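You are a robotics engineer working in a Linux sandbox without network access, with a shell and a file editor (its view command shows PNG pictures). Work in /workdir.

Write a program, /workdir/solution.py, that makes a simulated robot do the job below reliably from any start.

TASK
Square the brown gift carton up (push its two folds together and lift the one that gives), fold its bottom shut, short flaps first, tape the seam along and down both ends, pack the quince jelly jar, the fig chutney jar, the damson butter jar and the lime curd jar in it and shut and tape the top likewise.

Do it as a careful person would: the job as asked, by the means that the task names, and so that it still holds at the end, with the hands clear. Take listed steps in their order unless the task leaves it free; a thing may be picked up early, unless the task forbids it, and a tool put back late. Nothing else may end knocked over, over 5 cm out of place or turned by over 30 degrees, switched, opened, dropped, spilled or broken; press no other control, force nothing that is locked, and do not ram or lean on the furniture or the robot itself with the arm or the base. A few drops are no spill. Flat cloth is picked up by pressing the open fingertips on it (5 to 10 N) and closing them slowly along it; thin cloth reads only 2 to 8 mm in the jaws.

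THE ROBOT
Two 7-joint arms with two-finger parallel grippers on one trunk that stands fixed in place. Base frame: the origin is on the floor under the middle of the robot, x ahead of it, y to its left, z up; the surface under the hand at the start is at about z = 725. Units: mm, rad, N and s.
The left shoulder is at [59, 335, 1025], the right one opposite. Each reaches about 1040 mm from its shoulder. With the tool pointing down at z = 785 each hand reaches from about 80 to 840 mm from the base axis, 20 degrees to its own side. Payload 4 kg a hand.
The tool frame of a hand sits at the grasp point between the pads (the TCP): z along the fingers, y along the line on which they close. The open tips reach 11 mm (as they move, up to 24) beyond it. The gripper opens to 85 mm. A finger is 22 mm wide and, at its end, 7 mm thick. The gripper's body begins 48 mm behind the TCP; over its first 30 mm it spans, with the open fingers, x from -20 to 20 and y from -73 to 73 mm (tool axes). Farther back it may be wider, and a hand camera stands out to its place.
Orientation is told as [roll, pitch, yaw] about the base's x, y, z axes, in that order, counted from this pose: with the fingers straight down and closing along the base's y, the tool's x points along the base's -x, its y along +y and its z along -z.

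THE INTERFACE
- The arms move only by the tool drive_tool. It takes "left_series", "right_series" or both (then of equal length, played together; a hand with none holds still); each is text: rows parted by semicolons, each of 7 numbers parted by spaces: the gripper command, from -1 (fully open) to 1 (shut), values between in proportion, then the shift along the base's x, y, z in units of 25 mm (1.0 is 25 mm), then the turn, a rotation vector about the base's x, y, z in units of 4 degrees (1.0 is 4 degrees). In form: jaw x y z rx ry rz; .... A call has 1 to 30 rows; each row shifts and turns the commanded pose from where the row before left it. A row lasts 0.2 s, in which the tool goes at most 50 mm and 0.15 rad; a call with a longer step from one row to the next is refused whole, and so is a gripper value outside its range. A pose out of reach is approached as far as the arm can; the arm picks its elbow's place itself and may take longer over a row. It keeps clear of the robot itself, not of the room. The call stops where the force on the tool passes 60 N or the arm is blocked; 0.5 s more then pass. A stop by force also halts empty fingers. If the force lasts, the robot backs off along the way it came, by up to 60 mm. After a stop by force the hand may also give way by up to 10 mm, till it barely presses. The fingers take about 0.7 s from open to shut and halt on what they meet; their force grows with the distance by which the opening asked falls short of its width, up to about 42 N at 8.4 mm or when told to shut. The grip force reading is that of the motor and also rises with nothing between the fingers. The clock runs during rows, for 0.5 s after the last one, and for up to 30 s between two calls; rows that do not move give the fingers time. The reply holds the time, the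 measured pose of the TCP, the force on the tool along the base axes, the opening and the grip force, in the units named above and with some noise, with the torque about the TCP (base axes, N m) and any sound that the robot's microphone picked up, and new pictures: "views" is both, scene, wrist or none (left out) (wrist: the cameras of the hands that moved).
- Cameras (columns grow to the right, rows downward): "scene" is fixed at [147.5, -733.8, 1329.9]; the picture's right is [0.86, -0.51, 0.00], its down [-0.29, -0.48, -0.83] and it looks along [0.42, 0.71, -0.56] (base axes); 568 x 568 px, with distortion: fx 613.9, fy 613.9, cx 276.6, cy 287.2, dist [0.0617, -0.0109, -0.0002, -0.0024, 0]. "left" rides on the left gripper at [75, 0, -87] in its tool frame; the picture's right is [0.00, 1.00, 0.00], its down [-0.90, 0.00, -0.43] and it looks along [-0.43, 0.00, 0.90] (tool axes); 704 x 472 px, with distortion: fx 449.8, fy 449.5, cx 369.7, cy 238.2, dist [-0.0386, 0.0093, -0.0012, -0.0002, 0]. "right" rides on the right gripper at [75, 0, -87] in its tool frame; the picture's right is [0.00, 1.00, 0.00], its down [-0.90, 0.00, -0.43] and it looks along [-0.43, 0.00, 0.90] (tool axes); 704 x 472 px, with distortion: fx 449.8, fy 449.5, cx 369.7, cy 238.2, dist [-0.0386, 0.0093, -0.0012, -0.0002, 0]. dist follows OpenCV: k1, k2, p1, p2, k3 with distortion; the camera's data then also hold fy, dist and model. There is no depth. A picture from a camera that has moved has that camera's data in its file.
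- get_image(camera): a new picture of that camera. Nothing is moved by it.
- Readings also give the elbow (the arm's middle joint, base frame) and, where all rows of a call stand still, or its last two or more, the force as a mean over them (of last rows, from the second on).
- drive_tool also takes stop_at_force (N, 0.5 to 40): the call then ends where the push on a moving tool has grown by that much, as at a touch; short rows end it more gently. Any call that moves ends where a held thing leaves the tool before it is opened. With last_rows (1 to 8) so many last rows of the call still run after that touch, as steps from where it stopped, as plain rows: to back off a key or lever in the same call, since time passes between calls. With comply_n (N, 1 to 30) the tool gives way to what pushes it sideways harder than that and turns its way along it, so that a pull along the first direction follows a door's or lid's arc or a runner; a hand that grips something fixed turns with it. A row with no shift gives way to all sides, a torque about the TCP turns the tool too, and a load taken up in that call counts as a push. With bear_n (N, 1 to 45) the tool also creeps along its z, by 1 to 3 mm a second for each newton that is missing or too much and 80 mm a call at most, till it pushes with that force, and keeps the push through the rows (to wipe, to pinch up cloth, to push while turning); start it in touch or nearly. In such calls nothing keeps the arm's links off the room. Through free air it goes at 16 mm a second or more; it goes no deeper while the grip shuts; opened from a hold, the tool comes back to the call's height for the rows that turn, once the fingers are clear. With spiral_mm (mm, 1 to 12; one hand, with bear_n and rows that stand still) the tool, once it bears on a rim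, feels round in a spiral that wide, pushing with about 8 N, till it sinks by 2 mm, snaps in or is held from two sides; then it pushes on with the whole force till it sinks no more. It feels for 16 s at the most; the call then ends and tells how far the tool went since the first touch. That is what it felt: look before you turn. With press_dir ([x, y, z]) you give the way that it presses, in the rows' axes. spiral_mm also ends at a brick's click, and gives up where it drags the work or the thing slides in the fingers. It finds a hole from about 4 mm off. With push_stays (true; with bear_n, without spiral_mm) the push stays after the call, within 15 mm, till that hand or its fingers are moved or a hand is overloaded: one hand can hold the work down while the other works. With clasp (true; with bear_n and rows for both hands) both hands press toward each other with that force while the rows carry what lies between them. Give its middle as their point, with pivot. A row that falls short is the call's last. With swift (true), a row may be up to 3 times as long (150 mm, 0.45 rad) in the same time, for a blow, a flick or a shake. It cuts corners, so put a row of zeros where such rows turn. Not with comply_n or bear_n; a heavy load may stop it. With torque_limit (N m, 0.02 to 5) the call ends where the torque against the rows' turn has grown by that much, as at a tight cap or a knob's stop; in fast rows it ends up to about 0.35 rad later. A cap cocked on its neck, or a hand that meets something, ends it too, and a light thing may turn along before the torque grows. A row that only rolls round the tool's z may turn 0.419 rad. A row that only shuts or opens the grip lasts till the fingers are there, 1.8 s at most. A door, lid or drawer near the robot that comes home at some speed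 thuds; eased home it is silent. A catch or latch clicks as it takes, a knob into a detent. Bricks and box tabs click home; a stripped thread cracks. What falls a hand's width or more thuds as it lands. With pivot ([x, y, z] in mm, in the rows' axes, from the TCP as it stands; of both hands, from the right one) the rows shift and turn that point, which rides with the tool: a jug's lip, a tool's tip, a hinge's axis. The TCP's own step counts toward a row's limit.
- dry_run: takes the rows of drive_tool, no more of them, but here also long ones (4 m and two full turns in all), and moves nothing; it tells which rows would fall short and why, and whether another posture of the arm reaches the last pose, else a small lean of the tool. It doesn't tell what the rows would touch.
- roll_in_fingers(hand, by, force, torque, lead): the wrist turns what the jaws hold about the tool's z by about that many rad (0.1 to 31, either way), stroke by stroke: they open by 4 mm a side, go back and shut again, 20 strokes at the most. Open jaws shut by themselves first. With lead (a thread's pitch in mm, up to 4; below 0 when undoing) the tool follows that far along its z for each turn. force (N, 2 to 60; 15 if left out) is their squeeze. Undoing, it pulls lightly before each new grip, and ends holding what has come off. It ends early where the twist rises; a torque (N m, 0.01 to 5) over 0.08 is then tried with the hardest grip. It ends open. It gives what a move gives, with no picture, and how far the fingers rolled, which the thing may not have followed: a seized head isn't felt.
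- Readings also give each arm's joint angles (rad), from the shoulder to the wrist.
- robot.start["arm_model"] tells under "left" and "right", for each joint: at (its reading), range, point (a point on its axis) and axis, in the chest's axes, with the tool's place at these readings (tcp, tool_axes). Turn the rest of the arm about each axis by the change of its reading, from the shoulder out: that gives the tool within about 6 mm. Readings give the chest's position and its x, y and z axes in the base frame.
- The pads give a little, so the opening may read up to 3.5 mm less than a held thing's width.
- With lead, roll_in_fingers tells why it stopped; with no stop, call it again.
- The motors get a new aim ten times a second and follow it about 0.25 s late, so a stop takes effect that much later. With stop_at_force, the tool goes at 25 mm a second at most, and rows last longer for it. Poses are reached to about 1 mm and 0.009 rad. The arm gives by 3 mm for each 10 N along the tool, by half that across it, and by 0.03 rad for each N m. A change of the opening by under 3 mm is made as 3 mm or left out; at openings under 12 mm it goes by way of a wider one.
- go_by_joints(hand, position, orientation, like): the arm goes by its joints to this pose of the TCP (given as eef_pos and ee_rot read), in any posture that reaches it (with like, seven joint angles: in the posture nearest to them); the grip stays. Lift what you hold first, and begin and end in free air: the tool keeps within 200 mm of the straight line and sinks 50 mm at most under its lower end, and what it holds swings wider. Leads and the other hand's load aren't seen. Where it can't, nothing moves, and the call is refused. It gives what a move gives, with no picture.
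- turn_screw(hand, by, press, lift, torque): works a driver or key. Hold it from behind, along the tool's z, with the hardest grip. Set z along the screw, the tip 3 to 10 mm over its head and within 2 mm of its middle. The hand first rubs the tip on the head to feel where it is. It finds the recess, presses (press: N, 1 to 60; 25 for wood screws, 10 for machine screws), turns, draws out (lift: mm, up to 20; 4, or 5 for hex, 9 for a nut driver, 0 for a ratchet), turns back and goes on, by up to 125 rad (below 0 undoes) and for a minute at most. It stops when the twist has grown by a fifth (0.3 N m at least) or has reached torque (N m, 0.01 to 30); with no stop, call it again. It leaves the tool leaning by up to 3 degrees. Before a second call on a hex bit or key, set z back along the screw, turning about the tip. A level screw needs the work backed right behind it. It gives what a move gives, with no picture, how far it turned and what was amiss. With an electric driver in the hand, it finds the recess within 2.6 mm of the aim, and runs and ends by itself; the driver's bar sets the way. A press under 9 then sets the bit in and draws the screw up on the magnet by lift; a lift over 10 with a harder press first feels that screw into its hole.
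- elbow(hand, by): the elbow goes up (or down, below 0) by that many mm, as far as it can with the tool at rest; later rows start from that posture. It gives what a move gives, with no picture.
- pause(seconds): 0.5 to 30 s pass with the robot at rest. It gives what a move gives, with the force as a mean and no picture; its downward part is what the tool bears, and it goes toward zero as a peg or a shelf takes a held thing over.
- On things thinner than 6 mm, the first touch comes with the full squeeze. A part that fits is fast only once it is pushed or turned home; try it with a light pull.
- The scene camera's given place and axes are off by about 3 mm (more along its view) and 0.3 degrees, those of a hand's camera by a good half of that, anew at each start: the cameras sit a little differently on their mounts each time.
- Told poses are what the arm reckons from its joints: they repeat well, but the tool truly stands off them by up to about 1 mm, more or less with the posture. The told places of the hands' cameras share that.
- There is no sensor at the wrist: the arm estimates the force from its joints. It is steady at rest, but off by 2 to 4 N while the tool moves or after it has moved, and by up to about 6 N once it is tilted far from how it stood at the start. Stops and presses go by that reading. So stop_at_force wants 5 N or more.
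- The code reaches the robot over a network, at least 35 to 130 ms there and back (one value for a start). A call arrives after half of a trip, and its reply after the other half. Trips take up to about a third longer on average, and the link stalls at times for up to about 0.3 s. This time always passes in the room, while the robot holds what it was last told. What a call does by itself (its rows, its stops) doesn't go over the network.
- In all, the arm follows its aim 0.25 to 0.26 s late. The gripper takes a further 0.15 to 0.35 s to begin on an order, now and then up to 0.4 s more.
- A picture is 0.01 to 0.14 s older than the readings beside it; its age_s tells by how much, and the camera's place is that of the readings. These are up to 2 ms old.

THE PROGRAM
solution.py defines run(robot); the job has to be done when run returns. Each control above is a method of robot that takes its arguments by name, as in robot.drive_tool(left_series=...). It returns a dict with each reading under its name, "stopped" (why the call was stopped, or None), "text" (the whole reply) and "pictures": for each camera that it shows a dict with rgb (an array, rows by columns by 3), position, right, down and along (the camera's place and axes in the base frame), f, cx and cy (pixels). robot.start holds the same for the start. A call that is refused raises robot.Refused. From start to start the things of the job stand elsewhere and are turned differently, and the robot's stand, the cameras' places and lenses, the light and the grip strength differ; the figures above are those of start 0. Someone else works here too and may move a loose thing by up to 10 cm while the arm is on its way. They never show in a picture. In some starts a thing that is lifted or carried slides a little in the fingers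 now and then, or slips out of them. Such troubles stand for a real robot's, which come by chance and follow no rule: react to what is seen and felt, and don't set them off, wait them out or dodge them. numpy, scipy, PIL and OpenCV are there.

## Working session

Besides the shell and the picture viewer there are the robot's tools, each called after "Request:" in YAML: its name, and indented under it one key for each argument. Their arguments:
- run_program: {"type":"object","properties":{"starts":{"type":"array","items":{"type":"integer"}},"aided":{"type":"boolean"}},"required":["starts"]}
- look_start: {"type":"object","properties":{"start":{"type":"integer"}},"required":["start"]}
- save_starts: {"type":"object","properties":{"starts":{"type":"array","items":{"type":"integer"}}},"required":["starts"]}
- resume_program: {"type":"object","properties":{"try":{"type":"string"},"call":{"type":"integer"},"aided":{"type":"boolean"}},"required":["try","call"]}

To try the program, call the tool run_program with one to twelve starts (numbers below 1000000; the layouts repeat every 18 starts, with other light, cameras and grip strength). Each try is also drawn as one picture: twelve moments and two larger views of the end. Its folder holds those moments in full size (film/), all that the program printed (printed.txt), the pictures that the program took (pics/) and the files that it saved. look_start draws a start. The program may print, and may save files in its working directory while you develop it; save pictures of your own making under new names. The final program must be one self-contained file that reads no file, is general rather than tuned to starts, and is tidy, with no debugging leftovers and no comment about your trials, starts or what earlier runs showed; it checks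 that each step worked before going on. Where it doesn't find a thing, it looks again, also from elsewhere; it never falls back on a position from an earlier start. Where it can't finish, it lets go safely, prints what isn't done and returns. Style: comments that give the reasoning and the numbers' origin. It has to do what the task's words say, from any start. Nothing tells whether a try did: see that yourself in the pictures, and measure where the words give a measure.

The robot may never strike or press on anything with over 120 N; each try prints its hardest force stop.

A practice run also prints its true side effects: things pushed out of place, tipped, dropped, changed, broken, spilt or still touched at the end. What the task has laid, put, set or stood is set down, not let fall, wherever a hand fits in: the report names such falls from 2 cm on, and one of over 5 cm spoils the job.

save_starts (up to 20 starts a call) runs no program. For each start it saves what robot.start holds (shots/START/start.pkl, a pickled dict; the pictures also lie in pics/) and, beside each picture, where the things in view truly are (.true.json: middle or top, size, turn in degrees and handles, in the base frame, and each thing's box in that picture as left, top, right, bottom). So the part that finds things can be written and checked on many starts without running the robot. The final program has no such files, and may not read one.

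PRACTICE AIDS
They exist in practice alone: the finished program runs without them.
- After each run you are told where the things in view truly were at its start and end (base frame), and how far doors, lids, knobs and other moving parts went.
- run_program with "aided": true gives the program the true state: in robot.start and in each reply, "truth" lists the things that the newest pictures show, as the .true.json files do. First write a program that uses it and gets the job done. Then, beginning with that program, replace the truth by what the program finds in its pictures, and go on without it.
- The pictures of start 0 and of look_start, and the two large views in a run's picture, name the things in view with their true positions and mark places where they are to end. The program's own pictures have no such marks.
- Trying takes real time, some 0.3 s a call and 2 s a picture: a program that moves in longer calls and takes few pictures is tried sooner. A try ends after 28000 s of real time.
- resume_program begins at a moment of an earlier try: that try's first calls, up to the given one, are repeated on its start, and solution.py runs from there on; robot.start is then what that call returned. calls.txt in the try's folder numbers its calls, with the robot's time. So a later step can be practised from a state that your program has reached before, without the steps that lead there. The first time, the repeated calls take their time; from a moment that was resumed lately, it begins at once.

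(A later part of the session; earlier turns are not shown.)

```bash
cd /workdir; ls; ls src dev tmp | head -120; wc -l src/*; cat mk.sh
```

```text
__pycache__
dev
joints.txt
log.txt
mk.sh
pics
runs
shots
solution.py
src
start0
tmp
dev:
ds.py
e1.py
e10.py
e11.py
e12.py
e13.py
e14.py
e15.py
e16.py
e17.py
e18.py
e19.py
e2.py
e20.py
e21.py
e22.py
e23.py
e24.py
e25.py
e26.py
e27.py
e28.py
e29.py
e3.py
e30.py
e31.py
e4.py
e5.py
e6.py
e7.py
e8.py
e9.py
ed.py
jl.py
kin0.py
kin1.py
lib0.py
lib1.py
m1.py
m2.py
mont.py
p1.py
p2.py
p2b.py
p3.py
rd.py
sv.py
t1.py
t10.py
t11.py
t12.py
t13.py
t2.py
t3.py
t4.py
t5.py
t6.py
t7.py
t8.py
t9.py
tail_drop.py
tf.py
tg.py
tj.py
tlen.py
tv.py
tv2.py
vis0.py

src:
a_core.py
b_things.py
c_vision.py
d_eyes.py
dev_survey.py
dev_truth.py
e_steps.py
f_run.py

tmp:
a.png
e1.py
e2.py
e3.py
e4.py
joints.txt
log.txt
m.png
m2.png
sc0.png
sc1.png
sc2.png
snap.png
src_ctx6a
src_ctx7a
src_ctx8a
sv_carton.png
sv_gun.png
sv_gun2.png
sv_jars.png
sv_jars2.png
tail.py
  290 src/a_core.py
   41 src/b_things.py
  342 src/c_vision.py
  100 src/d_eyes.py
   14 src/dev_survey.py
   65 src/dev_truth.py
  654 src/e_steps.py
   25 src/f_run.py
 1531 total
#!/bin/bash
# mk.sh 'python tail'
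cd /workdir/src; cat a_core.py b_things.py $(ls c_vision.py 2>/dev/null) d_eyes.py e_steps.py $(ls f_run.py 2>/dev/null) dev_truth.py > ../solution.py; echo "$1" >> ../solution.py; python -m py_compile ../solution.py
```

```bash
cd /workdir; cat src/a_core.py src/b_things.py
```

```text
"""Square up a flat gift carton, tape its bottom, pack four jars, and tape its top.

Units are mm, degrees and N unless a name says otherwise; positions are in the base frame.
The carton is worked at one station between the arms, its seam running away from the robot:
the left hand works its near and left side, the right hand its far and right side.
"""
import re
from collections import namedtuple
from contextlib import suppress
from functools import partial
from itertools import product

import cv2
import numpy as np
from scipy.spatial.transform import Rotation

# ---------------------------------------------------------------- geometry

EX, EY, UP = np.eye(3)
DOWN = np.diag([-1.0, 1.0, -1.0])  # tool axes with the fingers down, closing along y
HANDS = ("left", "right")
SIDE = {"left": 1, "right": -1}


class Trouble(Exception):
    """A step did not work; the message says what was seen or felt."""


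class OutOfReach(Trouble):
    """A hand ended far from its aim."""


def vec(*values):
    return np.array(values, float)


def unit(v):
    return v / np.linalg.norm(v)


def sin(degrees):
    return np.sin(np.radians(degrees))


def cos(degrees):
    return np.cos(np.radians(degrees))


def turn(axis, degrees):
    return Rotation.from_rotvec(axis * np.radians(degrees)).as_matrix()


def heading(v):
    return np.degrees(np.arctan2(v[1], v[0]))


def wrap(degrees, period=360.0):
    return (degrees + period / 2) % period - period / 2


def at_height(p, z):
    return vec(p[0], p[1], z)


def flat_distance(a, b):
    return np.hypot(a[0] - b[0], a[1] - b[1])


def yawed(degrees):
    """Fingers down; at 0 the hand's camera is on the side toward the robot."""
    return turn(UP, degrees) @ DOWN


def leaning(side, lean, yaw):
    """Fingers down at this yaw, then the wrist leant to the left (side +1) or right (-1)."""
    return turn(EX, -side * lean) @ yawed(yaw)


def tip(side, opening=0.0):
    """The edge of the fingertips on the camera's side (+1) or the other (-1), in tool axes.

    The fingers are 22 wide and swing on 57 mm links: their ends lie 24 beyond the TCP
    when shut and 11 when fully open.
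    """
    return vec(11 * side, 0, 57 * np.sqrt(1 - (opening / 114 - 0.103) ** 2) - 32.7)


class Frame:
    """Where a thing is on the level: its origin and its turn about the vertical."""

    def __init__(self, origin, yaw):
        self.origin, self.yaw, self.axes = vec(*origin), yaw, turn(UP, yaw)

    def at(self, x, y, z=0.0):
        return self.origin + self.axes @ vec(x, y, z)

    def waypoint(self, point, axes, part=np.zeros(3), opening=None):
        """The waypoint that brings a part of the hand to a point; point and axes in this frame."""
        axes = self.axes @ axes
        return self.at(*point) - axes @ part, axes, opening


# ---------------------------------------------------------------- the arms

OPEN, SHUT = 85.0, 0.0
CAMERA = vec(75, 0, -87)  # in tool axes
# Resting places beside the station, and joint angles that reach them with the elbow up and
# a little outward. Every step starts from this posture, so that the arm, which picks its
# elbow's place itself, goes through the step clear of its joint limits and of the other arm.
REST = {"left": vec(450, 150, 1080), "right": vec(480, -430, 1080)}
POSTURE = {"left": (-0.17, 0.42, -0.92, 1.39, 0.33, 1.49, 2.40),
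           "right": (-0.97, 0.57, -1.29, 1.38, 0.55, 1.58, 2.87)}


class Arms:
    """Moves the hands through waypoints (position, axes[, opening]); None keeps a part as it is."""

    def __init__(self, robot):
        self.robot = robot
        self.reading = robot.start
        self.opening = {hand: min(OPEN, self.width(hand)) for hand in HANDS}
        self.aim = {hand: self.pose(hand) for hand in HANDS}
        self.sounds = []

    def pose(self, hand):
        axes = Rotation.from_euler("xyz", self.reading[hand + "_ee_rot"]).as_matrix() @ DOWN
        return vec(*self.reading[hand + "_eef_pos"]), axes

    def force(self, hand):
        return vec(*self.reading[hand + "_force"])

    def torque(self, hand):
        return vec(*self.reading[hand + "_wrist_torque"])

    def width(self, hand):
        return self.reading[hand + "_grip_width"]

    def span(self):
        return abs(self.pose("left")[0][1] - self.pose("right")[0][1])

    def note(self, reply):
        self.reading = reply
        for heard in re.findall(r"^heard: (.*)$", reply["text"], re.M):
            self.sounds += heard.split(", ")
        return reply

    def settle(self, *hands):
        """Count the next moves from where these hands really are, as the robot does after a stop."""
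        for hand in hands:
            self.aim[hand] = self.pose(hand)

    def _rows(self, paths, step, swing):
        """Cut the waypoints into rows of at most step mm and swing rad, as absolute poses."""
        now = {hand: (*self.aim[hand], self.opening[hand]) for hand in paths}
        rows = []
        for points in zip(*paths.values()):
            goal, shift, spin = {}, {}, {}
            for hand, point in zip(paths, points):
                goal[hand] = tuple(old if new is None else new
                                   for old, new in zip(now[hand], (*point, None)))
                shift[hand] = goal[hand][0] - now[hand][0]
                spin[hand] = Rotation.from_matrix(goal[hand][1] @ now[hand][1].T).as_rotvec()
            count = int(np.ceil(max(max(np.linalg.norm(shift[hand]) / step,
                                        np.linalg.norm(spin[hand]) / swing, 0.5)
                                    for hand in paths) - 1e-6))
            for k in range(1, count + 1):
                rows.append({hand: (now[hand][0] + shift[hand] * k / count,
                                    Rotation.from_rotvec(spin[hand] * k / count).as_matrix() @ now[hand][1],
                                    goal[hand][2]) for hand in paths})
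            now = goal
        return rows

    def _series(self, hand, rows):
        text, (p, axes) = [], self.aim[hand]
        for row in rows:
            q, next_axes, opening = row[hand]
            spin = Rotation.from_matrix(next_axes @ axes.T).as_rotvec(degrees=True)
            numbers = (1 - 2 * opening / OPEN, *((q - p) / 25), *(spin / 4))
            text.append(" ".join(f"{n:.4f}" for n in numbers))
            p, axes = q, next_axes
        return ";".join(text)

    def move(self, left=None, right=None, step=40.0, swing=0.14, rest=0, carrying=(), **options):
        """Play the waypoints, then stand still for rest rows. True if stop_at_force ended it.

        The robot also stops where it believes that a held thing has left a hand. That counts
        only for the hands named in carrying: fingers that leave a flap set it off as well.
        """
        paths = {hand: path for hand, path in zip(HANDS, (left, right)) if path}
        rows = self._rows(paths, step, swing)
        rows += rows[-1:] * rest
        goal, false_alarms = rows[-1], 0
        while rows:
            now, rows = rows[:30], rows[30:]
            series = {hand + "_series": self._series(hand, now) for hand in paths}
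            try:
                reply = self.note(self.robot.drive_tool(**series, **options))
            except self.robot.Refused as refusal:
                raise Trouble(f"a move was refused: {refusal}") from None
            why = reply["stopped"]
            where = re.search(r"stopped in row (\d+)(?: \((\w+) hand\))?", reply["text"])
            done = min(int(where[1]), len(now)) if why and where else len(now)
            for hand in paths:
                self.aim[hand], self.opening[hand] = now[done - 1][hand][:2], now[done - 1][hand][2]
                if f"{hand} hand out of reach" in reply["text"]:
                    self.settle(hand)
            if why:
                # After a stop the robot counts from the measured poses, which ends an idle hand's press.
                pressing = {hand: [self.aim[hand]] for hand in HANDS if hand not in paths
                            and np.linalg.norm(self.aim[hand][0] - self.pose(hand)[0]) > 1.5}
                self.settle(*HANDS)
                if "as much as was asked" not in why and "left the tool" not in why:
                    raise Trouble(f"a move was stopped: {why}")
                if pressing:
                    self.move(**pressing)
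                if "as much as was asked" in why:
                    return True
                false_alarms += 1
                if where and where[2] in carrying or false_alarms > 5:
                    raise Trouble("what was carried left the hand")
                rows = now[done - 1:] + rows
            rows = self._rows({hand: [row[hand] for row in rows] for hand in paths}, step + 1, swing + 0.005)
        for hand in paths:
            if np.linalg.norm(self.pose(hand)[0] - goal[hand][0]) > 40:
                self.settle(hand)
                raise OutOfReach(f"the {hand} hand did not get to its aim")
        return False

    def go(self, hand, *waypoints, **options):
        return self.move(**{hand: waypoints}, **options)

    def both(self, waypoint, stages, **options):
        """Move both hands alike: waypoint(side, *stage) gives each hand's part in each stage."""
        return self.move(**{hand: [waypoint(SIDE[hand], *stage) for stage in stages]
                            for hand in HANDS}, **options)

    def shift(self, hand, by, **options):
        return self.go(hand, (self.aim[hand][0] + by, None), **options)

    def withdraw(self, hand, distance):
        self.shift(hand, -self.aim[hand][1][:, 2] * distance)

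    def press(self, hand, force, depth, unloaded, step=1.5):
        """Lower a hand, by no more than depth, till it bears down with this force.

        The reading is only steady at rest, hence the steps. The hand then keeps its aim
        below the surface, so the press lasts while the other hand works.
        """
        for _ in range(int(depth / step)):
            if self.force(hand)[2] - unloaded >= force:
                break
            self.shift(hand, -step * UP, rest=1)
        return self.force(hand)[2] - unloaded

    def grip(self, hand, opening):
        """Drive the jaws to an opening and return the width that they end at."""
        self.go(hand, (None, None, opening), rest=3)
        return self.width(hand)

    def wait(self, seconds):
        self.note(self.robot.pause(seconds=seconds))

    def rest(self, hand, yaw):
        """Take a hand that is in free air to its resting place and posture, at this yaw.

        The left wrist reaches yaws from 0 to 270, the right one from 0 to -270.
        """
        p = self.aim[hand][0]
        with suppress(OutOfReach):  # a hand left at an odd angle goes the rest by its joints
            self.go(hand, (at_height(p, max(p[2], 1000)), None), (REST[hand], None))
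        like = [*POSTURE[hand][:6], POSTURE[hand][6] - float(np.radians(abs(yaw)))]
        try:
            self.note(self.robot.go_by_joints(hand=hand, position=REST[hand].tolist(), like=like,
                                              orientation=[0.0, 0.0, float(np.radians(wrap(yaw)))]))
        except self.robot.Refused as refusal:
            raise Trouble(f"the {hand} arm cannot reach its resting posture: {refusal}") from None
        self.settle(hand)

    def look(self, hand, camera_at, yaw, tilt):
        """A picture from a given place of the hand's camera, with the fingers open.

        The camera sits 25 degrees askew on the hand, so at that tilt it looks straight down.
        A picture tells where it was taken from, so one from short of that place will do.
        """
        axes = turn(UP, yaw) @ turn(EY, tilt) @ DOWN
        with suppress(OutOfReach):
            self.go(hand, (camera_at - axes @ CAMERA, axes, OPEN), rest=1, views="wrist")
        return self.reading["pictures"][hand]



# ---------------------------------------------------------------- the things, as measured

TABLE = 725.0
# The carton. Its frame has x along the seam, away from the robot; sizes run from crease to
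# crease in the middle of the board.
BOARD = 3.5
HALF_LENGTH, HALF_WIDTH, WALL, FLAP = 97.0, 72.0, 96.0, 71.0
CREASES = {"bottom": TABLE + 167, "top": TABLE + 98}  # height of the end that is being shut
# Lying flat it has x along its creases, toward the top flaps, and its short wall on the left.
FLAT_LONG, FLAT_SHORT, HALF_TUBE = 190.0, 140.0, 119.5
HALF_FLAT = (FLAT_LONG + FLAT_SHORT) / 2
# The jars, with the hue of each lid in degrees.
JARS = {"quince jelly": 55, "fig chutney": 280, "damson butter": 212, "lime curd": 110}
# The colour of what is in each: its hue, how far from that it may be, and its least chroma.
CONTENTS = {"quince jelly": (26, 12, 0.43), "fig chutney": (2, 17, 0.08),
            "damson butter": (322, 22, 0.06), "lime curd": (65, 12, 0.2)}
# Where each jar goes in the carton, and the hand's yaw: a diamond leaves the fingers room
# beside every jar, and the hand's camera looks outward over the nearest wall.
PACKING = {"quince jelly": (0, -37, 270), "fig chutney": (0, 37, 90),
           "damson butter": (46, 0, 0), "lime curd": (-46, 0, 180)}
JAR_RADIUS, JAR_LENGTH, LID_HEIGHT = 25.0, 62.0, TABLE + 66  # the height when in the tray
TRAY_RIM = np.array([(x * a, y * b, 0) for x, y in ((1, 1), (-1, 1), (-1, -1), (1, -1))
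                     for a, b in ((95, 88), (83, 100))[::x * y]], float)
# The tape gun lies on its side. Its frame has x from the handle to the head and z upward.
GUN_HEIGHT = TABLE + 29
HUB, HUB_RADIUS = vec(35, 10, 27), 35.0  # top of the red hub in the tape roll
HANDLE = (-153, -20, -28, -6)  # from and to in x, and in y
# Discs (x, y, radius) that cover its outline.
GUN_DISCS = ((35, 10, 52), (110, -15, 25), (141, -51, 18), (-35, -10, 25), (-90, -17, 15), (-142, -17, 15))
ROLLER = vec(141.3, -51, 0)
HEEL = ROLLER - 29 * UP  # the end of the roller that lies on the table
# The hand's pose in that frame: as near the head as the fingers fit, and slanted, since the
# pads then touch a longer piece of the handle and hold a third more torque.
Hold = namedtuple("Hold", "point axes")
HOLD = Hold(vec(-50, -18, 0), turn(EY, 20) @ yawed(180))


def slid(along, across, sag):
    """The hold after the gun has slid in the fingers and its head has sagged by an angle."""
    return Hold(HOLD.point - (along, across, 0), turn(EY, -sag) @ HOLD.axes)
```

```bash
cd /workdir; cat src/c_vision.py src/d_eyes.py
```

```text
# ---------------------------------------------------------------- finding things in pictures
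#
# A thing is a list of flat faces, and a "shade" is a picture in which it is lighter than what
# lies around it. Its silhouette is first searched for coarsely, then fitted to the edges.

def project(view, points):
    """Pixels (column, row) of points of any array shape, with OpenCV's lens model."""
    x, y, depth = np.moveaxis((points - view["position"])
                              @ np.transpose([view["right"], view["down"], view["along"]]), -1, 0)
    x, y = (np.clip(v / np.maximum(depth, 1), -1.5, 1.5) for v in (x, y))
    k1, k2, p1, p2, k3 = view["dist"]
    r2 = x * x + y * y
    radial = 1 + r2 * (k1 + r2 * (k2 + r2 * k3))
    return np.stack([view["cx"] + view["f"] * (x * radial + 2 * p1 * x * y + p2 * (r2 + 2 * x * x)),
                     view["cy"] + view["fy"] * (y * radial + 2 * p2 * x * y + p1 * (r2 + 2 * y * y))], -1)


def sample(image, pixels):
    """The image at a grid of pixels, NaN outside of it."""
    return cv2.remap(image, pixels.astype(np.float32), None, cv2.INTER_LINEAR, borderValue=(np.nan,) * 3)


def colours(view):
    """Hue (degrees), saturation and value (0 to 1), with the grain smoothed away."""
    rgb = cv2.GaussianBlur(view["rgb"].astype(np.float32) / 255, (0, 0), 1.0)
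    return cv2.split(cv2.cvtColor(rgb, cv2.COLOR_RGB2HSV))


def ramp(values, low, high):
    return np.clip((values - low) / (high - low), 0, 1)


def board_shade(view):
    """Board is 8 degrees yellower than the wood of table and floor, and half again as light as
    the table. Each makes a step of about 1, whatever the exposure and the colour cast."""
    hue, saturation, value = colours(view)
    tray = ramp(hue, 41, 45) * ramp(saturation, 0.48, 0.56)
    brown = ramp(saturation, 0.05, 0.12) * ramp(hue, 80, 64) * (1 - tray)
    return brown * (4 * ramp(hue, 15, 47) + 2 * np.log(np.maximum(value, 0.15) / 0.15))


def hue_shade(view, wanted, within):
    hue, saturation, _ = colours(view)
    return 2 * ramp(np.abs(wrap(hue - wanted)), within * 1.3, within * 0.7) * ramp(saturation, 0.1, 0.25)


def lid_shade(view, name):
    if name != "quince jelly":
        return hue_shade(view, JARS[name], 28)
    # This lid is yellow like the tray, but lighter and with more blue in it. Its
    # lettering and then its white label (20 mm wide) are wiped out of the shade.
    hue, saturation, value = colours(view)
    yellow_or_white = np.maximum(ramp(np.abs(hue - JARS[name]), 20, 12), ramp(saturation, 0.15, 0.08))
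    shade = yellow_or_white * 2 * np.log(np.maximum(value ** 2 * (1 - saturation), 0.1) / 0.1)
    pixels_per_mm = view["f"] * view["along"][2] / (LID_HEIGHT - view["position"][2])
    for operation, width in ((cv2.MORPH_CLOSE, 5), (cv2.MORPH_OPEN, 28)):
        brush = cv2.getStructuringElement(cv2.MORPH_ELLIPSE, (int(width * pixels_per_mm) | 1,) * 2)
        shade = cv2.morphologyEx(shade, operation, brush)
    return shade


def rectangle(x0, x1, y0, y1, z=0.0):
    return np.array([(x0, y0, z), (x1, y0, z), (x1, y1, z), (x0, y1, z)], float)


def disc(centre, radius):
    return np.array([centre + radius * vec(cos(a), sin(a), 0) for a in range(0, 360, 15)])


def placed(faces, x, y, z, yaw):
    return [face @ turn(UP, yaw).T + (x, y, z) for face in faces]


def filled(polygons, shape):
    mask = np.zeros(shape, np.uint8)
    for polygon in polygons:
        cv2.fillPoly(mask, [np.round(polygon * 16).astype(np.int32)], 1, shift=4)
    return mask


def slopes(image):
    image = cv2.GaussianBlur(image, (0, 0), 1.0)
    return [cv2.Sobel(image, cv2.CV_32F, *order, scale=1 / 8) for order in ((1, 0), (0, 1))]


def search(view, shade, faces, z, yaws):
    """Yields the (x, y, yaw) at which the shade falls off best across the silhouette of the faces."""
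    camera, along = vec(*view["position"]), vec(*view["along"])
    distance = (z - camera[2]) / along[2]
    middle, pitch = camera + distance * along, distance / 170  # a cell is under 3 pixels wide
    cells = np.moveaxis(np.mgrid[-140:141, -140:141][::-1], 0, -1) * pitch
    ground = np.dstack([middle[:2] + cells, np.full(cells.shape[:2], z)])
    fall = np.nan_to_num(slopes(sample(shade, project(view, ground))))
    fall /= np.sqrt((fall ** 2).sum(0) + 0.15 ** 2)  # no edge counts for more than a fair one
    matches = []
    for yaw in yaws:
        shadows = [(face - camera)[:, :2] * (z - camera[2]) / (face - camera)[:, 2:] + (camera - middle)[:2]
                   for face in placed(faces, *middle, yaw)]
        half = int(max(np.abs(shadow).max() for shadow in shadows) / pitch) + 5
        outline = slopes(filled([s / pitch + half for s in shadows], (2 * half + 1,) * 2).astype(np.float32))
        matches.append(sum(cv2.filter2D(f, -1, o, borderType=cv2.BORDER_CONSTANT) for f, o in zip(fall, outline)))
    best, best_yaw = np.max(matches, axis=0), np.argmax(matches, axis=0)
    for _ in range(4):
        cell = np.unravel_index(best.argmax(), best.shape)
        yield (*ground[cell][:2], yaws[best_yaw[cell]])
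        best[np.linalg.norm(cells - cells[cell], axis=2) < 30] = -np.inf


def fit(view, shade, model, guess, slack, reach=12, spacing=4, within=2, keep=lambda points: True):
    """Adjust the numbers that model turns into faces till the silhouette lies on the edges.

    Each number is held to its guess within about its slack. Edges are sought within reach
    pixels, at points spacing mm apart. Returns the numbers, and the share of those points
    that end within so many pixels of an edge.
    """
    # One more number is the pixels by which blur makes the thing look larger all round.
    guess, slack = vec(*guess, 0), vec(*slack, 1)
    numbers = guess
    # The points round each face, as weights of its corners.
    weights = []
    for face in model(*guess[:-1]):
        corners = np.eye(len(face))
        lengths = np.linalg.norm(np.roll(face, -1, 0) - face, axis=1)
        weights.append(np.vstack([np.linspace(a, b, 2 * int(length / spacing + 1) + 1)[1::2]
                                  for a, b, length in zip(corners, np.roll(corners, -1, 0), lengths)]))

    def rim(numbers):
        return np.vstack([w @ face for w, face in zip(weights, model(*numbers[:-1]))])

    for reach in (reach, reach * 0.6, reach * 0.3 + 1, within + 1):
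        polygons = [project(view, face) for face in model(*numbers[:-1])]
        normals = []
        for w, polygon in zip(weights, polygons):
            sides = np.roll(polygon, -1, 0) - polygon
            sides = sides[np.argmax((w > 0) & (np.roll(w, -1, 1) > 0), axis=1)]
            normals.append(sides[:, ::-1] * (1, -1) * np.sign(cv2.contourArea(np.float32(polygon), True)))
        normals = np.vstack(normals)
        normals /= np.linalg.norm(normals, axis=1, keepdims=True) + 1e-9
        pixels = project(view, rim(numbers))
        covered = filled(polygons, shade.shape).astype(np.float32)
        outer = (sample(covered, (pixels + 2.5 * normals)[None])[0] < 0.5) & keep(rim(numbers))
        offsets = np.arange(-reach - 1.5, reach + 1.6, 0.5)
        across = sample(shade, pixels[:, None] + offsets[:, None] * normals[:, None])
        drop = cv2.GaussianBlur(np.nan_to_num(across[:, :-6] - across[:, 6:]), (7, 1), 1.5)
        offset, found = offsets[3:-3][drop.argmax(1)], outer & (drop.max(1) > 0.3)
        if found.sum() < 12:
            return numbers[:-1], 0.0

        def misses(trial):
            moved = ((project(view, rim(trial)) - pixels) * normals).sum(1)
            return (moved + trial[-1] - offset)[found]

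        for _ in range(3):  # Gauss-Newton steps, in which stray edges count less and less
            miss = misses(numbers)
            rates = np.transpose([misses(numbers + step) - miss for step in np.diag(slack * 0.01)]) / 0.01
            trust = 0.1 / (1 + (miss / (reach / 3)) ** 2)  # neighbouring points err alike
            numbers = numbers - slack * np.linalg.solve(rates.T * trust @ rates + np.eye(len(slack)),
                                                        rates.T * trust @ miss + (numbers - guess) / slack)
    return numbers[:-1], float(np.sum(np.abs(misses(numbers)) < within) / outer.sum())


def locate(view, shade, faces, z, yaws, least, plausible=lambda frame: True):
    """The frame of a rigid thing at height z, if at least this share of its outline is seen."""
    for guess in search(view, shade, faces, z, yaws):
        (x, y, yaw), share = fit(view, shade, lambda x, y, yaw: placed(faces, x, y, z, yaw), guess,
                                 (20, 20, 10), reach=8)
        LAST.append(round(share,2))#DEV
        if share > least and plausible(frame := Frame((x, y, z), wrap(yaw))):
            return frame
    return None


def find_flat(view):
    # The folds bulge 2 mm beyond their creases, and the flaps stop as far short of them.
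    faces = [rectangle(-x, x, -y, y, 2 * BOARD) for x, y in ((WALL / 2, HALF_FLAT + 2), (HALF_TUBE, HALF_FLAT - 2))]
    flat = locate(view, board_shade(view), faces, TABLE, range(-90, 90, 3), 0.6)
    if flat is None:
        return None

    def slot_darkness(side):
        """The slots between the upper flaps lie where the short wall meets the long one."""
        y = side * (HALF_FLAT - FLAT_SHORT)
        points = [[flat.at(x, y + dy, 2 * BOARD) for dy in range(-9, 10)] for x in range(-110, 111, 4)
                  if abs(x) > WALL / 2 + 5]
        value = sample(colours(view)[2], project(view, np.array(points)))
        return np.nanmean(np.median(value, axis=1) - value.min(axis=1))

    return flat if slot_darkness(1) > slot_darkness(-1) else Frame(flat.origin, wrap(flat.yaw + 180))


def find_tube(view):
    """The frame of the upper wall of the opened carton, with the angle of its sharp corners."""
    def faces(corner):
        """About the upper wall's middle; the left wall slopes down and outward."""
        top = rectangle(-HALF_TUBE, HALF_TUBE, -HALF_LENGTH, HALF_LENGTH)
        slope = 2 * HALF_WIDTH * vec(0, cos(corner), -sin(corner))
        return [top, np.vstack([top[2:], top[:1:-1] + slope])]

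    def height(corner):
        return TABLE + BOARD / 2 + 2 * HALF_WIDTH * sin(corner)

    shade = board_shade(view)
    tries = [fit(view, shade, lambda x, y, yaw, corner: placed(faces(corner), x, y, height(corner), yaw),
                 (*next(search(view, shade, faces(corner), height(corner), range(-30, 31, 3))), corner),
                 (20, 20, 10, 15)) for corner in (45, 55, 65, 75)]
    (x, y, yaw, corner), share = max(tries, key=lambda result: result[1])
    LAST.append(round(share,2))#DEV
    if share < 0.6:
        return None
    tube = Frame((x, y, height(corner)), yaw)
    tube.corner = corner
    return tube


def box_faces(skew, *flaps):
    """The upper end of a standing carton; flaps are the inward angles of far, left, near, right."""
    along, across = vec(HALF_LENGTH, 0, 0), HALF_WIDTH * vec(sin(skew), cos(skew), 0)
    faces, sides = [], ((along, across), (across, -along), (-along, -across), (-across, along))
    for (crease, half), angle in zip(sides, flaps):
        outward = unit(np.cross(half, UP))
        half = half - 2 * unit(half)  # the slots between the flaps
        foot = crease + outward * BOARD / 2
        end = crease + (FLAP * UP + BOARD / 2 * outward) @ turn(np.cross(outward, UP), -angle)
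        faces.append(np.array([foot - half, foot + half, end + half, end - half]))
    along, across = along + BOARD / 2 * unit(along), across + BOARD / 2 * unit(across)
    return faces + [np.array([along + across, across - along, -along - across, along - across])]


# The flaps as they stand at each stage of the work, having sprung back.
UPRIGHT, SPREAD, AJAR, CLOSED = (0, 0, 0, 0), (0, -36, 0, -36), (88, 52, 88, 52), (90, 90, 90, 90)
STAGES = (UPRIGHT, SPREAD, AJAR, CLOSED, (55, 0, 55, 0), (55, -36, 55, -36), (75, 0, 75, 50), (75, -36, 75, 50))


def find_box(view, end, stages, held=None):
    """The frame of a standing carton's upper end, with its flaps' angles and their nearest stage.

    Under the left hand only its far half shows; held is then where it was seen last.
    """
    shade, z, tries = board_shade(view), CREASES[end], []
    for stage, skew in product(stages, (-3, 7)):  # it springs back from square by up to 10 degrees
        place = ((*held.origin[:2], held.yaw) if held
                 else next(search(view, shade, box_faces(skew, *stage), z, range(-42, 43, 3))))
        # Flaps that were never bent stand within 2 degrees; bent ones spring back less alike.
        slack = (20, 20, 10, 4, *(1 if angle in (0, 90) else 8 for angle in stage))
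        tries.append((*fit(view, shade, lambda x, y, yaw, *shape: placed(box_faces(*shape), x, y, z, yaw),
                           (*place, skew, *stage), slack, reach=36 if held else 16,
                           keep=lambda points: points[:, 0] > (place[0] - 20 if held else 0)), stage))
    (x, y, yaw, skew, *flaps), share, stage = max(tries, key=lambda result: result[1])
    LAST.append(([round(t[1],2) for t in tries],np.round([skew,*flaps]).astype(int).tolist()))#DEV
    if share < 0.55:
        return None
    box = Frame((x, y, z), yaw)
    box.stage, box.flaps = stage, flaps
    return box


def find_gun(view):
    faces = [disc(HUB, HUB_RADIUS), *(rectangle(*HANDLE, z) for z in (-12, 12))]
    red = hue_shade(view, 3, 13)
    return locate(view, red, faces, GUN_HEIGHT, range(0, 360, 4), 0.55,
                  lambda gun: np.mean(sample(red, project(view, disc(gun.at(*HUB), 22)[None])) > 1) > 0.4)


def find_slide(view, position, axes):
    """How far the gun has slid and sagged in a hand at this pose, as slid takes it."""
    def hub(*slide):
        hold = slid(*slide)
        return [position + (disc(HUB, HUB_RADIUS) - hold.point) @ hold.axes @ axes.T]

    # The hub is 40 mm from the camera, so a degree of sag moves its rim by 10 pixels.
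    shade = hue_shade(view, 3, 13) * ramp(colours(view)[2], 0.25, 0.4)
    slide, share = fit(view, shade, hub, (0, 0, 2), (20, 3, 10), reach=120, spacing=1, within=5)
    LAST.append(round(share,2))#DEV
    return slide if share > 0.5 else None


def find_tape(view, box, side):
    """The taped shares of one end wall's upper 35 mm and of the seam's half on that side."""
    def taped(points):
        """Tape has half the blue of the board beside it, and up to 0.85 of it where it glares."""
        rows = np.array([[box.at(x, y, z) for y in (-48, -9, 9, 48)] for x, z in points])
        blue = 1 - sample(colours(view)[1], project(view, rows))
        LAST.append(np.round(np.max(blue[:, 1:3].max(1) / blue[:, ::3].mean(1)),2))#DEV
        return np.mean(blue[:, 1:3].max(1) < 0.9 * blue[:, ::3].mean(1))

    return (taped([(side * (HALF_LENGTH + BOARD / 2), -z) for z in range(12, 35, 2)]),
            taped([(side * x, BOARD / 2) for x in range(0, 86, 5)]))


def find_jar(view, name):
    hue, saturation, _ = colours(view)

    def is_lid(lid):
        """A ring of the lid's colour round a white label; in bright light the colour is pale."""
        ring, label = project(view, np.array([disc(lid.origin, 21), disc(lid.origin, 7)]))[:, None]
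        return (np.mean(np.abs(wrap(sample(hue, ring) - JARS[name])) < 22) > 0.6
                and np.mean(sample(saturation, ring)) > max(0.07, 1.6 * np.median(sample(saturation, label))))

    faces = [disc(vec(0, 0, z), JAR_RADIUS) for z in (-1, -9)]
    return locate(view, lid_shade(view, name), faces, LID_HEIGHT, [0], 0.5, is_lid)


def find_fallen(view, name, standing):
    """The frame of a jar that lies or stands on its lid, with x from its body toward its lid."""
    hue, saturation, value = colours(view)
    wanted, within, chroma = CONTENTS[name]
    contents = (ramp(np.abs(wrap(hue - wanted)), within * 1.2, within * 0.8)
                * ramp(saturation * value, chroma * 0.8, chroma * 1.2))
    contents[filled([project(view, disc(lid, 30)) for lid in standing], hue.shape) > 0] = 0
    white = ramp(saturation, 0.25, 0.15) * ramp(value, 0.55, 0.7)
    # The table beside the carton, in cells of 2 mm at the height of a lying jar's axis.
    ground = np.moveaxis(np.mgrid[290:790:2, -280:480:2], 0, -1)
    ground = np.dstack([ground, np.full(ground.shape[:2], TABLE + 29)])
    contents, white = (np.nan_to_num(sample(image, project(view, ground))) for image in (contents, white))
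    contents = cv2.morphologyEx(contents, cv2.MORPH_OPEN, np.ones((3, 3)))
    body = np.maximum(contents, white * cv2.dilate(contents, np.ones((17, 17))))  # with its label
    blob = (cv2.blur(body, (23, 23)) - cv2.blur(body, (57, 57))) * (cv2.blur(contents, (27, 27)) > 0.2)
    LAST.append(round(float(blob.max()),2))#DEV
    if blob.max() < 0.45:
        return None
    centre = ground[np.unravel_index(blob.argmax(), blob.shape)]
    for _ in range(3):
        centre = np.average(ground, (0, 1), body * (np.linalg.norm(ground - centre, axis=2) < 40))
    # The lid shows as a band 9 mm wide. A yellow one is told from the tray by being lighter.
    lid = hue_shade(view, JARS[name], 14 if name == "quince jelly" else 28) * value
    band = np.array([(x, y, np.sqrt(JAR_RADIUS ** 2 - y ** 2)) for x in (28, 31, 34) for y in range(-20, 21, 5)])
    yaws = np.arange(0, 360, 5)
    seen = np.nan_to_num(sample(lid, project(view, np.array([centre + band @ turn(UP, yaw).T for yaw in yaws]))))
    seen = np.maximum(seen.mean(1) - (seen.mean(1).max() + np.percentile(seen.mean(1), 85)) / 2, 0) + 1e-9
    yaw = heading((seen @ cos(yaws), seen @ sin(yaws)))
    return Frame(Frame(centre, yaw).at(4, 0), yaw)


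def find_tray(view):
    tray = locate(view, hue_shade(view, 53, 14), [TRAY_RIM], TABLE + 12, range(0, 180, 3), 0.55)
    if tray:
        tray.outline = np.vstack([np.linspace(tray.at(*a), tray.at(*b), 12)[:, :2]
                                  for a, b in zip(TRAY_RIM, np.roll(TRAY_RIM, 1, 0))])
        tray.jars = {name: jar.origin for name in JARS if (jar := find_jar(view, name))}
    return tray
LAST=[]#DEV

# ---------------------------------------------------------------- looking

# Further viewpoints for a thing that is not where it was expected, as shifts of the camera.
DETOURS = (vec(0, 0, 90), vec(-70, -70, 90), vec(60, 70, 90), vec(60, -90, 60), vec(-70, 70, 60),
           vec(190, 0, 60), vec(100, -200, 60))


class Eyes:
    """Finds things with the hands' cameras, always ending on a view from straight above."""

    def __init__(self, arms):
        self.arms = arms
        self.squint = {hand: np.zeros(2) for hand in HANDS}  # pixels that each camera is off by
        self.view = None

    def look(self, hand, camera_at, yaw, tilt):
        view = self.arms.look(hand, camera_at, yaw, tilt)
        self.view = dict(view, cx=view["cx"] + self.squint[hand][0], cy=view["cy"] + self.squint[hand][1])
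        return self.view

    def above(self, what, find, near, height, hand="right", yaw=-90, tilt=25, aside=vec(0, 0, 0),
              detours=DETOURS):
        spot, detour, detours = near, None, list(detours)
        for _ in range(len(detours) + 4):
            camera_at = at_height(spot, height) + aside + (0 if detour is None else detour)
            camera_at[2] = min(camera_at[2], 1320)  # higher up the wrist cannot bend down enough
            found = find(self.look(hand, camera_at, yaw, tilt))
            if found is None:
                if not detours:
                    break
                spot, detour = near, detours.pop(0)
            elif detour is None and flat_distance(found.origin, spot) < 40:
                return found
            else:
                spot, detour = found.origin, None
        raise Trouble(f"{what} is not to be seen")

    def calibrate(self, near):
        """The right camera's mount is off by some 2 mm and 0.2 degrees. Seen from opposite
        sides the gun seems shifted opposite ways, and truly lies midway. Returns its frame."""
        self.arms.rest("right", -270)
        first = self.gun(near, yaw=-270)
        self.arms.rest("right", -90)
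        second = self.gun(first.origin, yaw=-90)
        hubs = np.array([first.at(*HUB), second.at(*HUB)])
        if flat_distance(*hubs) < 16:  # any more, and it has been moved meanwhile
            self.squint["right"] += project(self.view, hubs[1]) - project(self.view, hubs.mean(0))
        return second

    def flat(self, near):
        return self.above("the flat carton", find_flat, near, 1270)

    def tube(self, near, detours=DETOURS):
        return self.above("the opened carton", find_tube, near, 1250, detours=detours)

    def box(self, near, end, stages, detours=DETOURS):
        return self.above(f"the carton's {end}", lambda view: find_box(view, end, stages),
                          near, CREASES[end] + 380, detours=detours)

    def held_box(self, box, end):
        """The left hand stands on the near half, so the camera keeps over the far half."""
        return self.above(f"the carton's shut {end}", lambda view: find_box(view, end, [CLOSED], held=box),
                          box.origin, CREASES[end] + 270, aside=vec(60, 0, 0),
                          detours=(vec(15, -25, 50), vec(25, 15, -30)))

    def is_taped(self, box):
        """True if tape runs down both end walls and along the seam.

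        Call it right after box: tape that glares in the slanted views is plain in that one.
        """
        from_above = self.view
        for side, yaw in ((1, -180), (-1, 0)):
            self.arms.rest("right", yaw)
            wall, seam = find_tape(self.look("right", box.at(side * 240, 0, 220), yaw, 0), box, side)
            if wall < 0.8 or max(seam, find_tape(from_above, box, side)[1]) < 0.8:
                return False
        return True

    def gun(self, near, height=1150, yaw=-180):
        return self.above("the tape gun", find_gun, near, height, yaw=yaw, tilt=15, aside=vec(25, 0, 0))

    def slide(self):
        """How the gun lies in the right hand."""
        for _ in range(2):
            self.arms.go("right", (None, None), rest=1, views="wrist")
            slide = find_slide(self.arms.reading["pictures"]["right"], *self.arms.pose("right"))
            if slide is not None:
                return slide
        raise Trouble("the gun is not in the hand as it should be")

    def tray(self, near):
        return self.above("the tray", find_tray, near, 1200, hand="left", yaw=90, tilt=18)

    def jar(self, name, near, yaw):
        """Seen from where the hand hangs over it, ready to take it at this yaw."""
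        return self.above(f"the {name} jar", lambda view: find_jar(view, name), near, 975,
                          hand="left", yaw=yaw, tilt=0, aside=yawed(yaw) @ CAMERA * vec(1, 1, 0),
                          detours=[detour + 110 * UP for detour in DETOURS])
```

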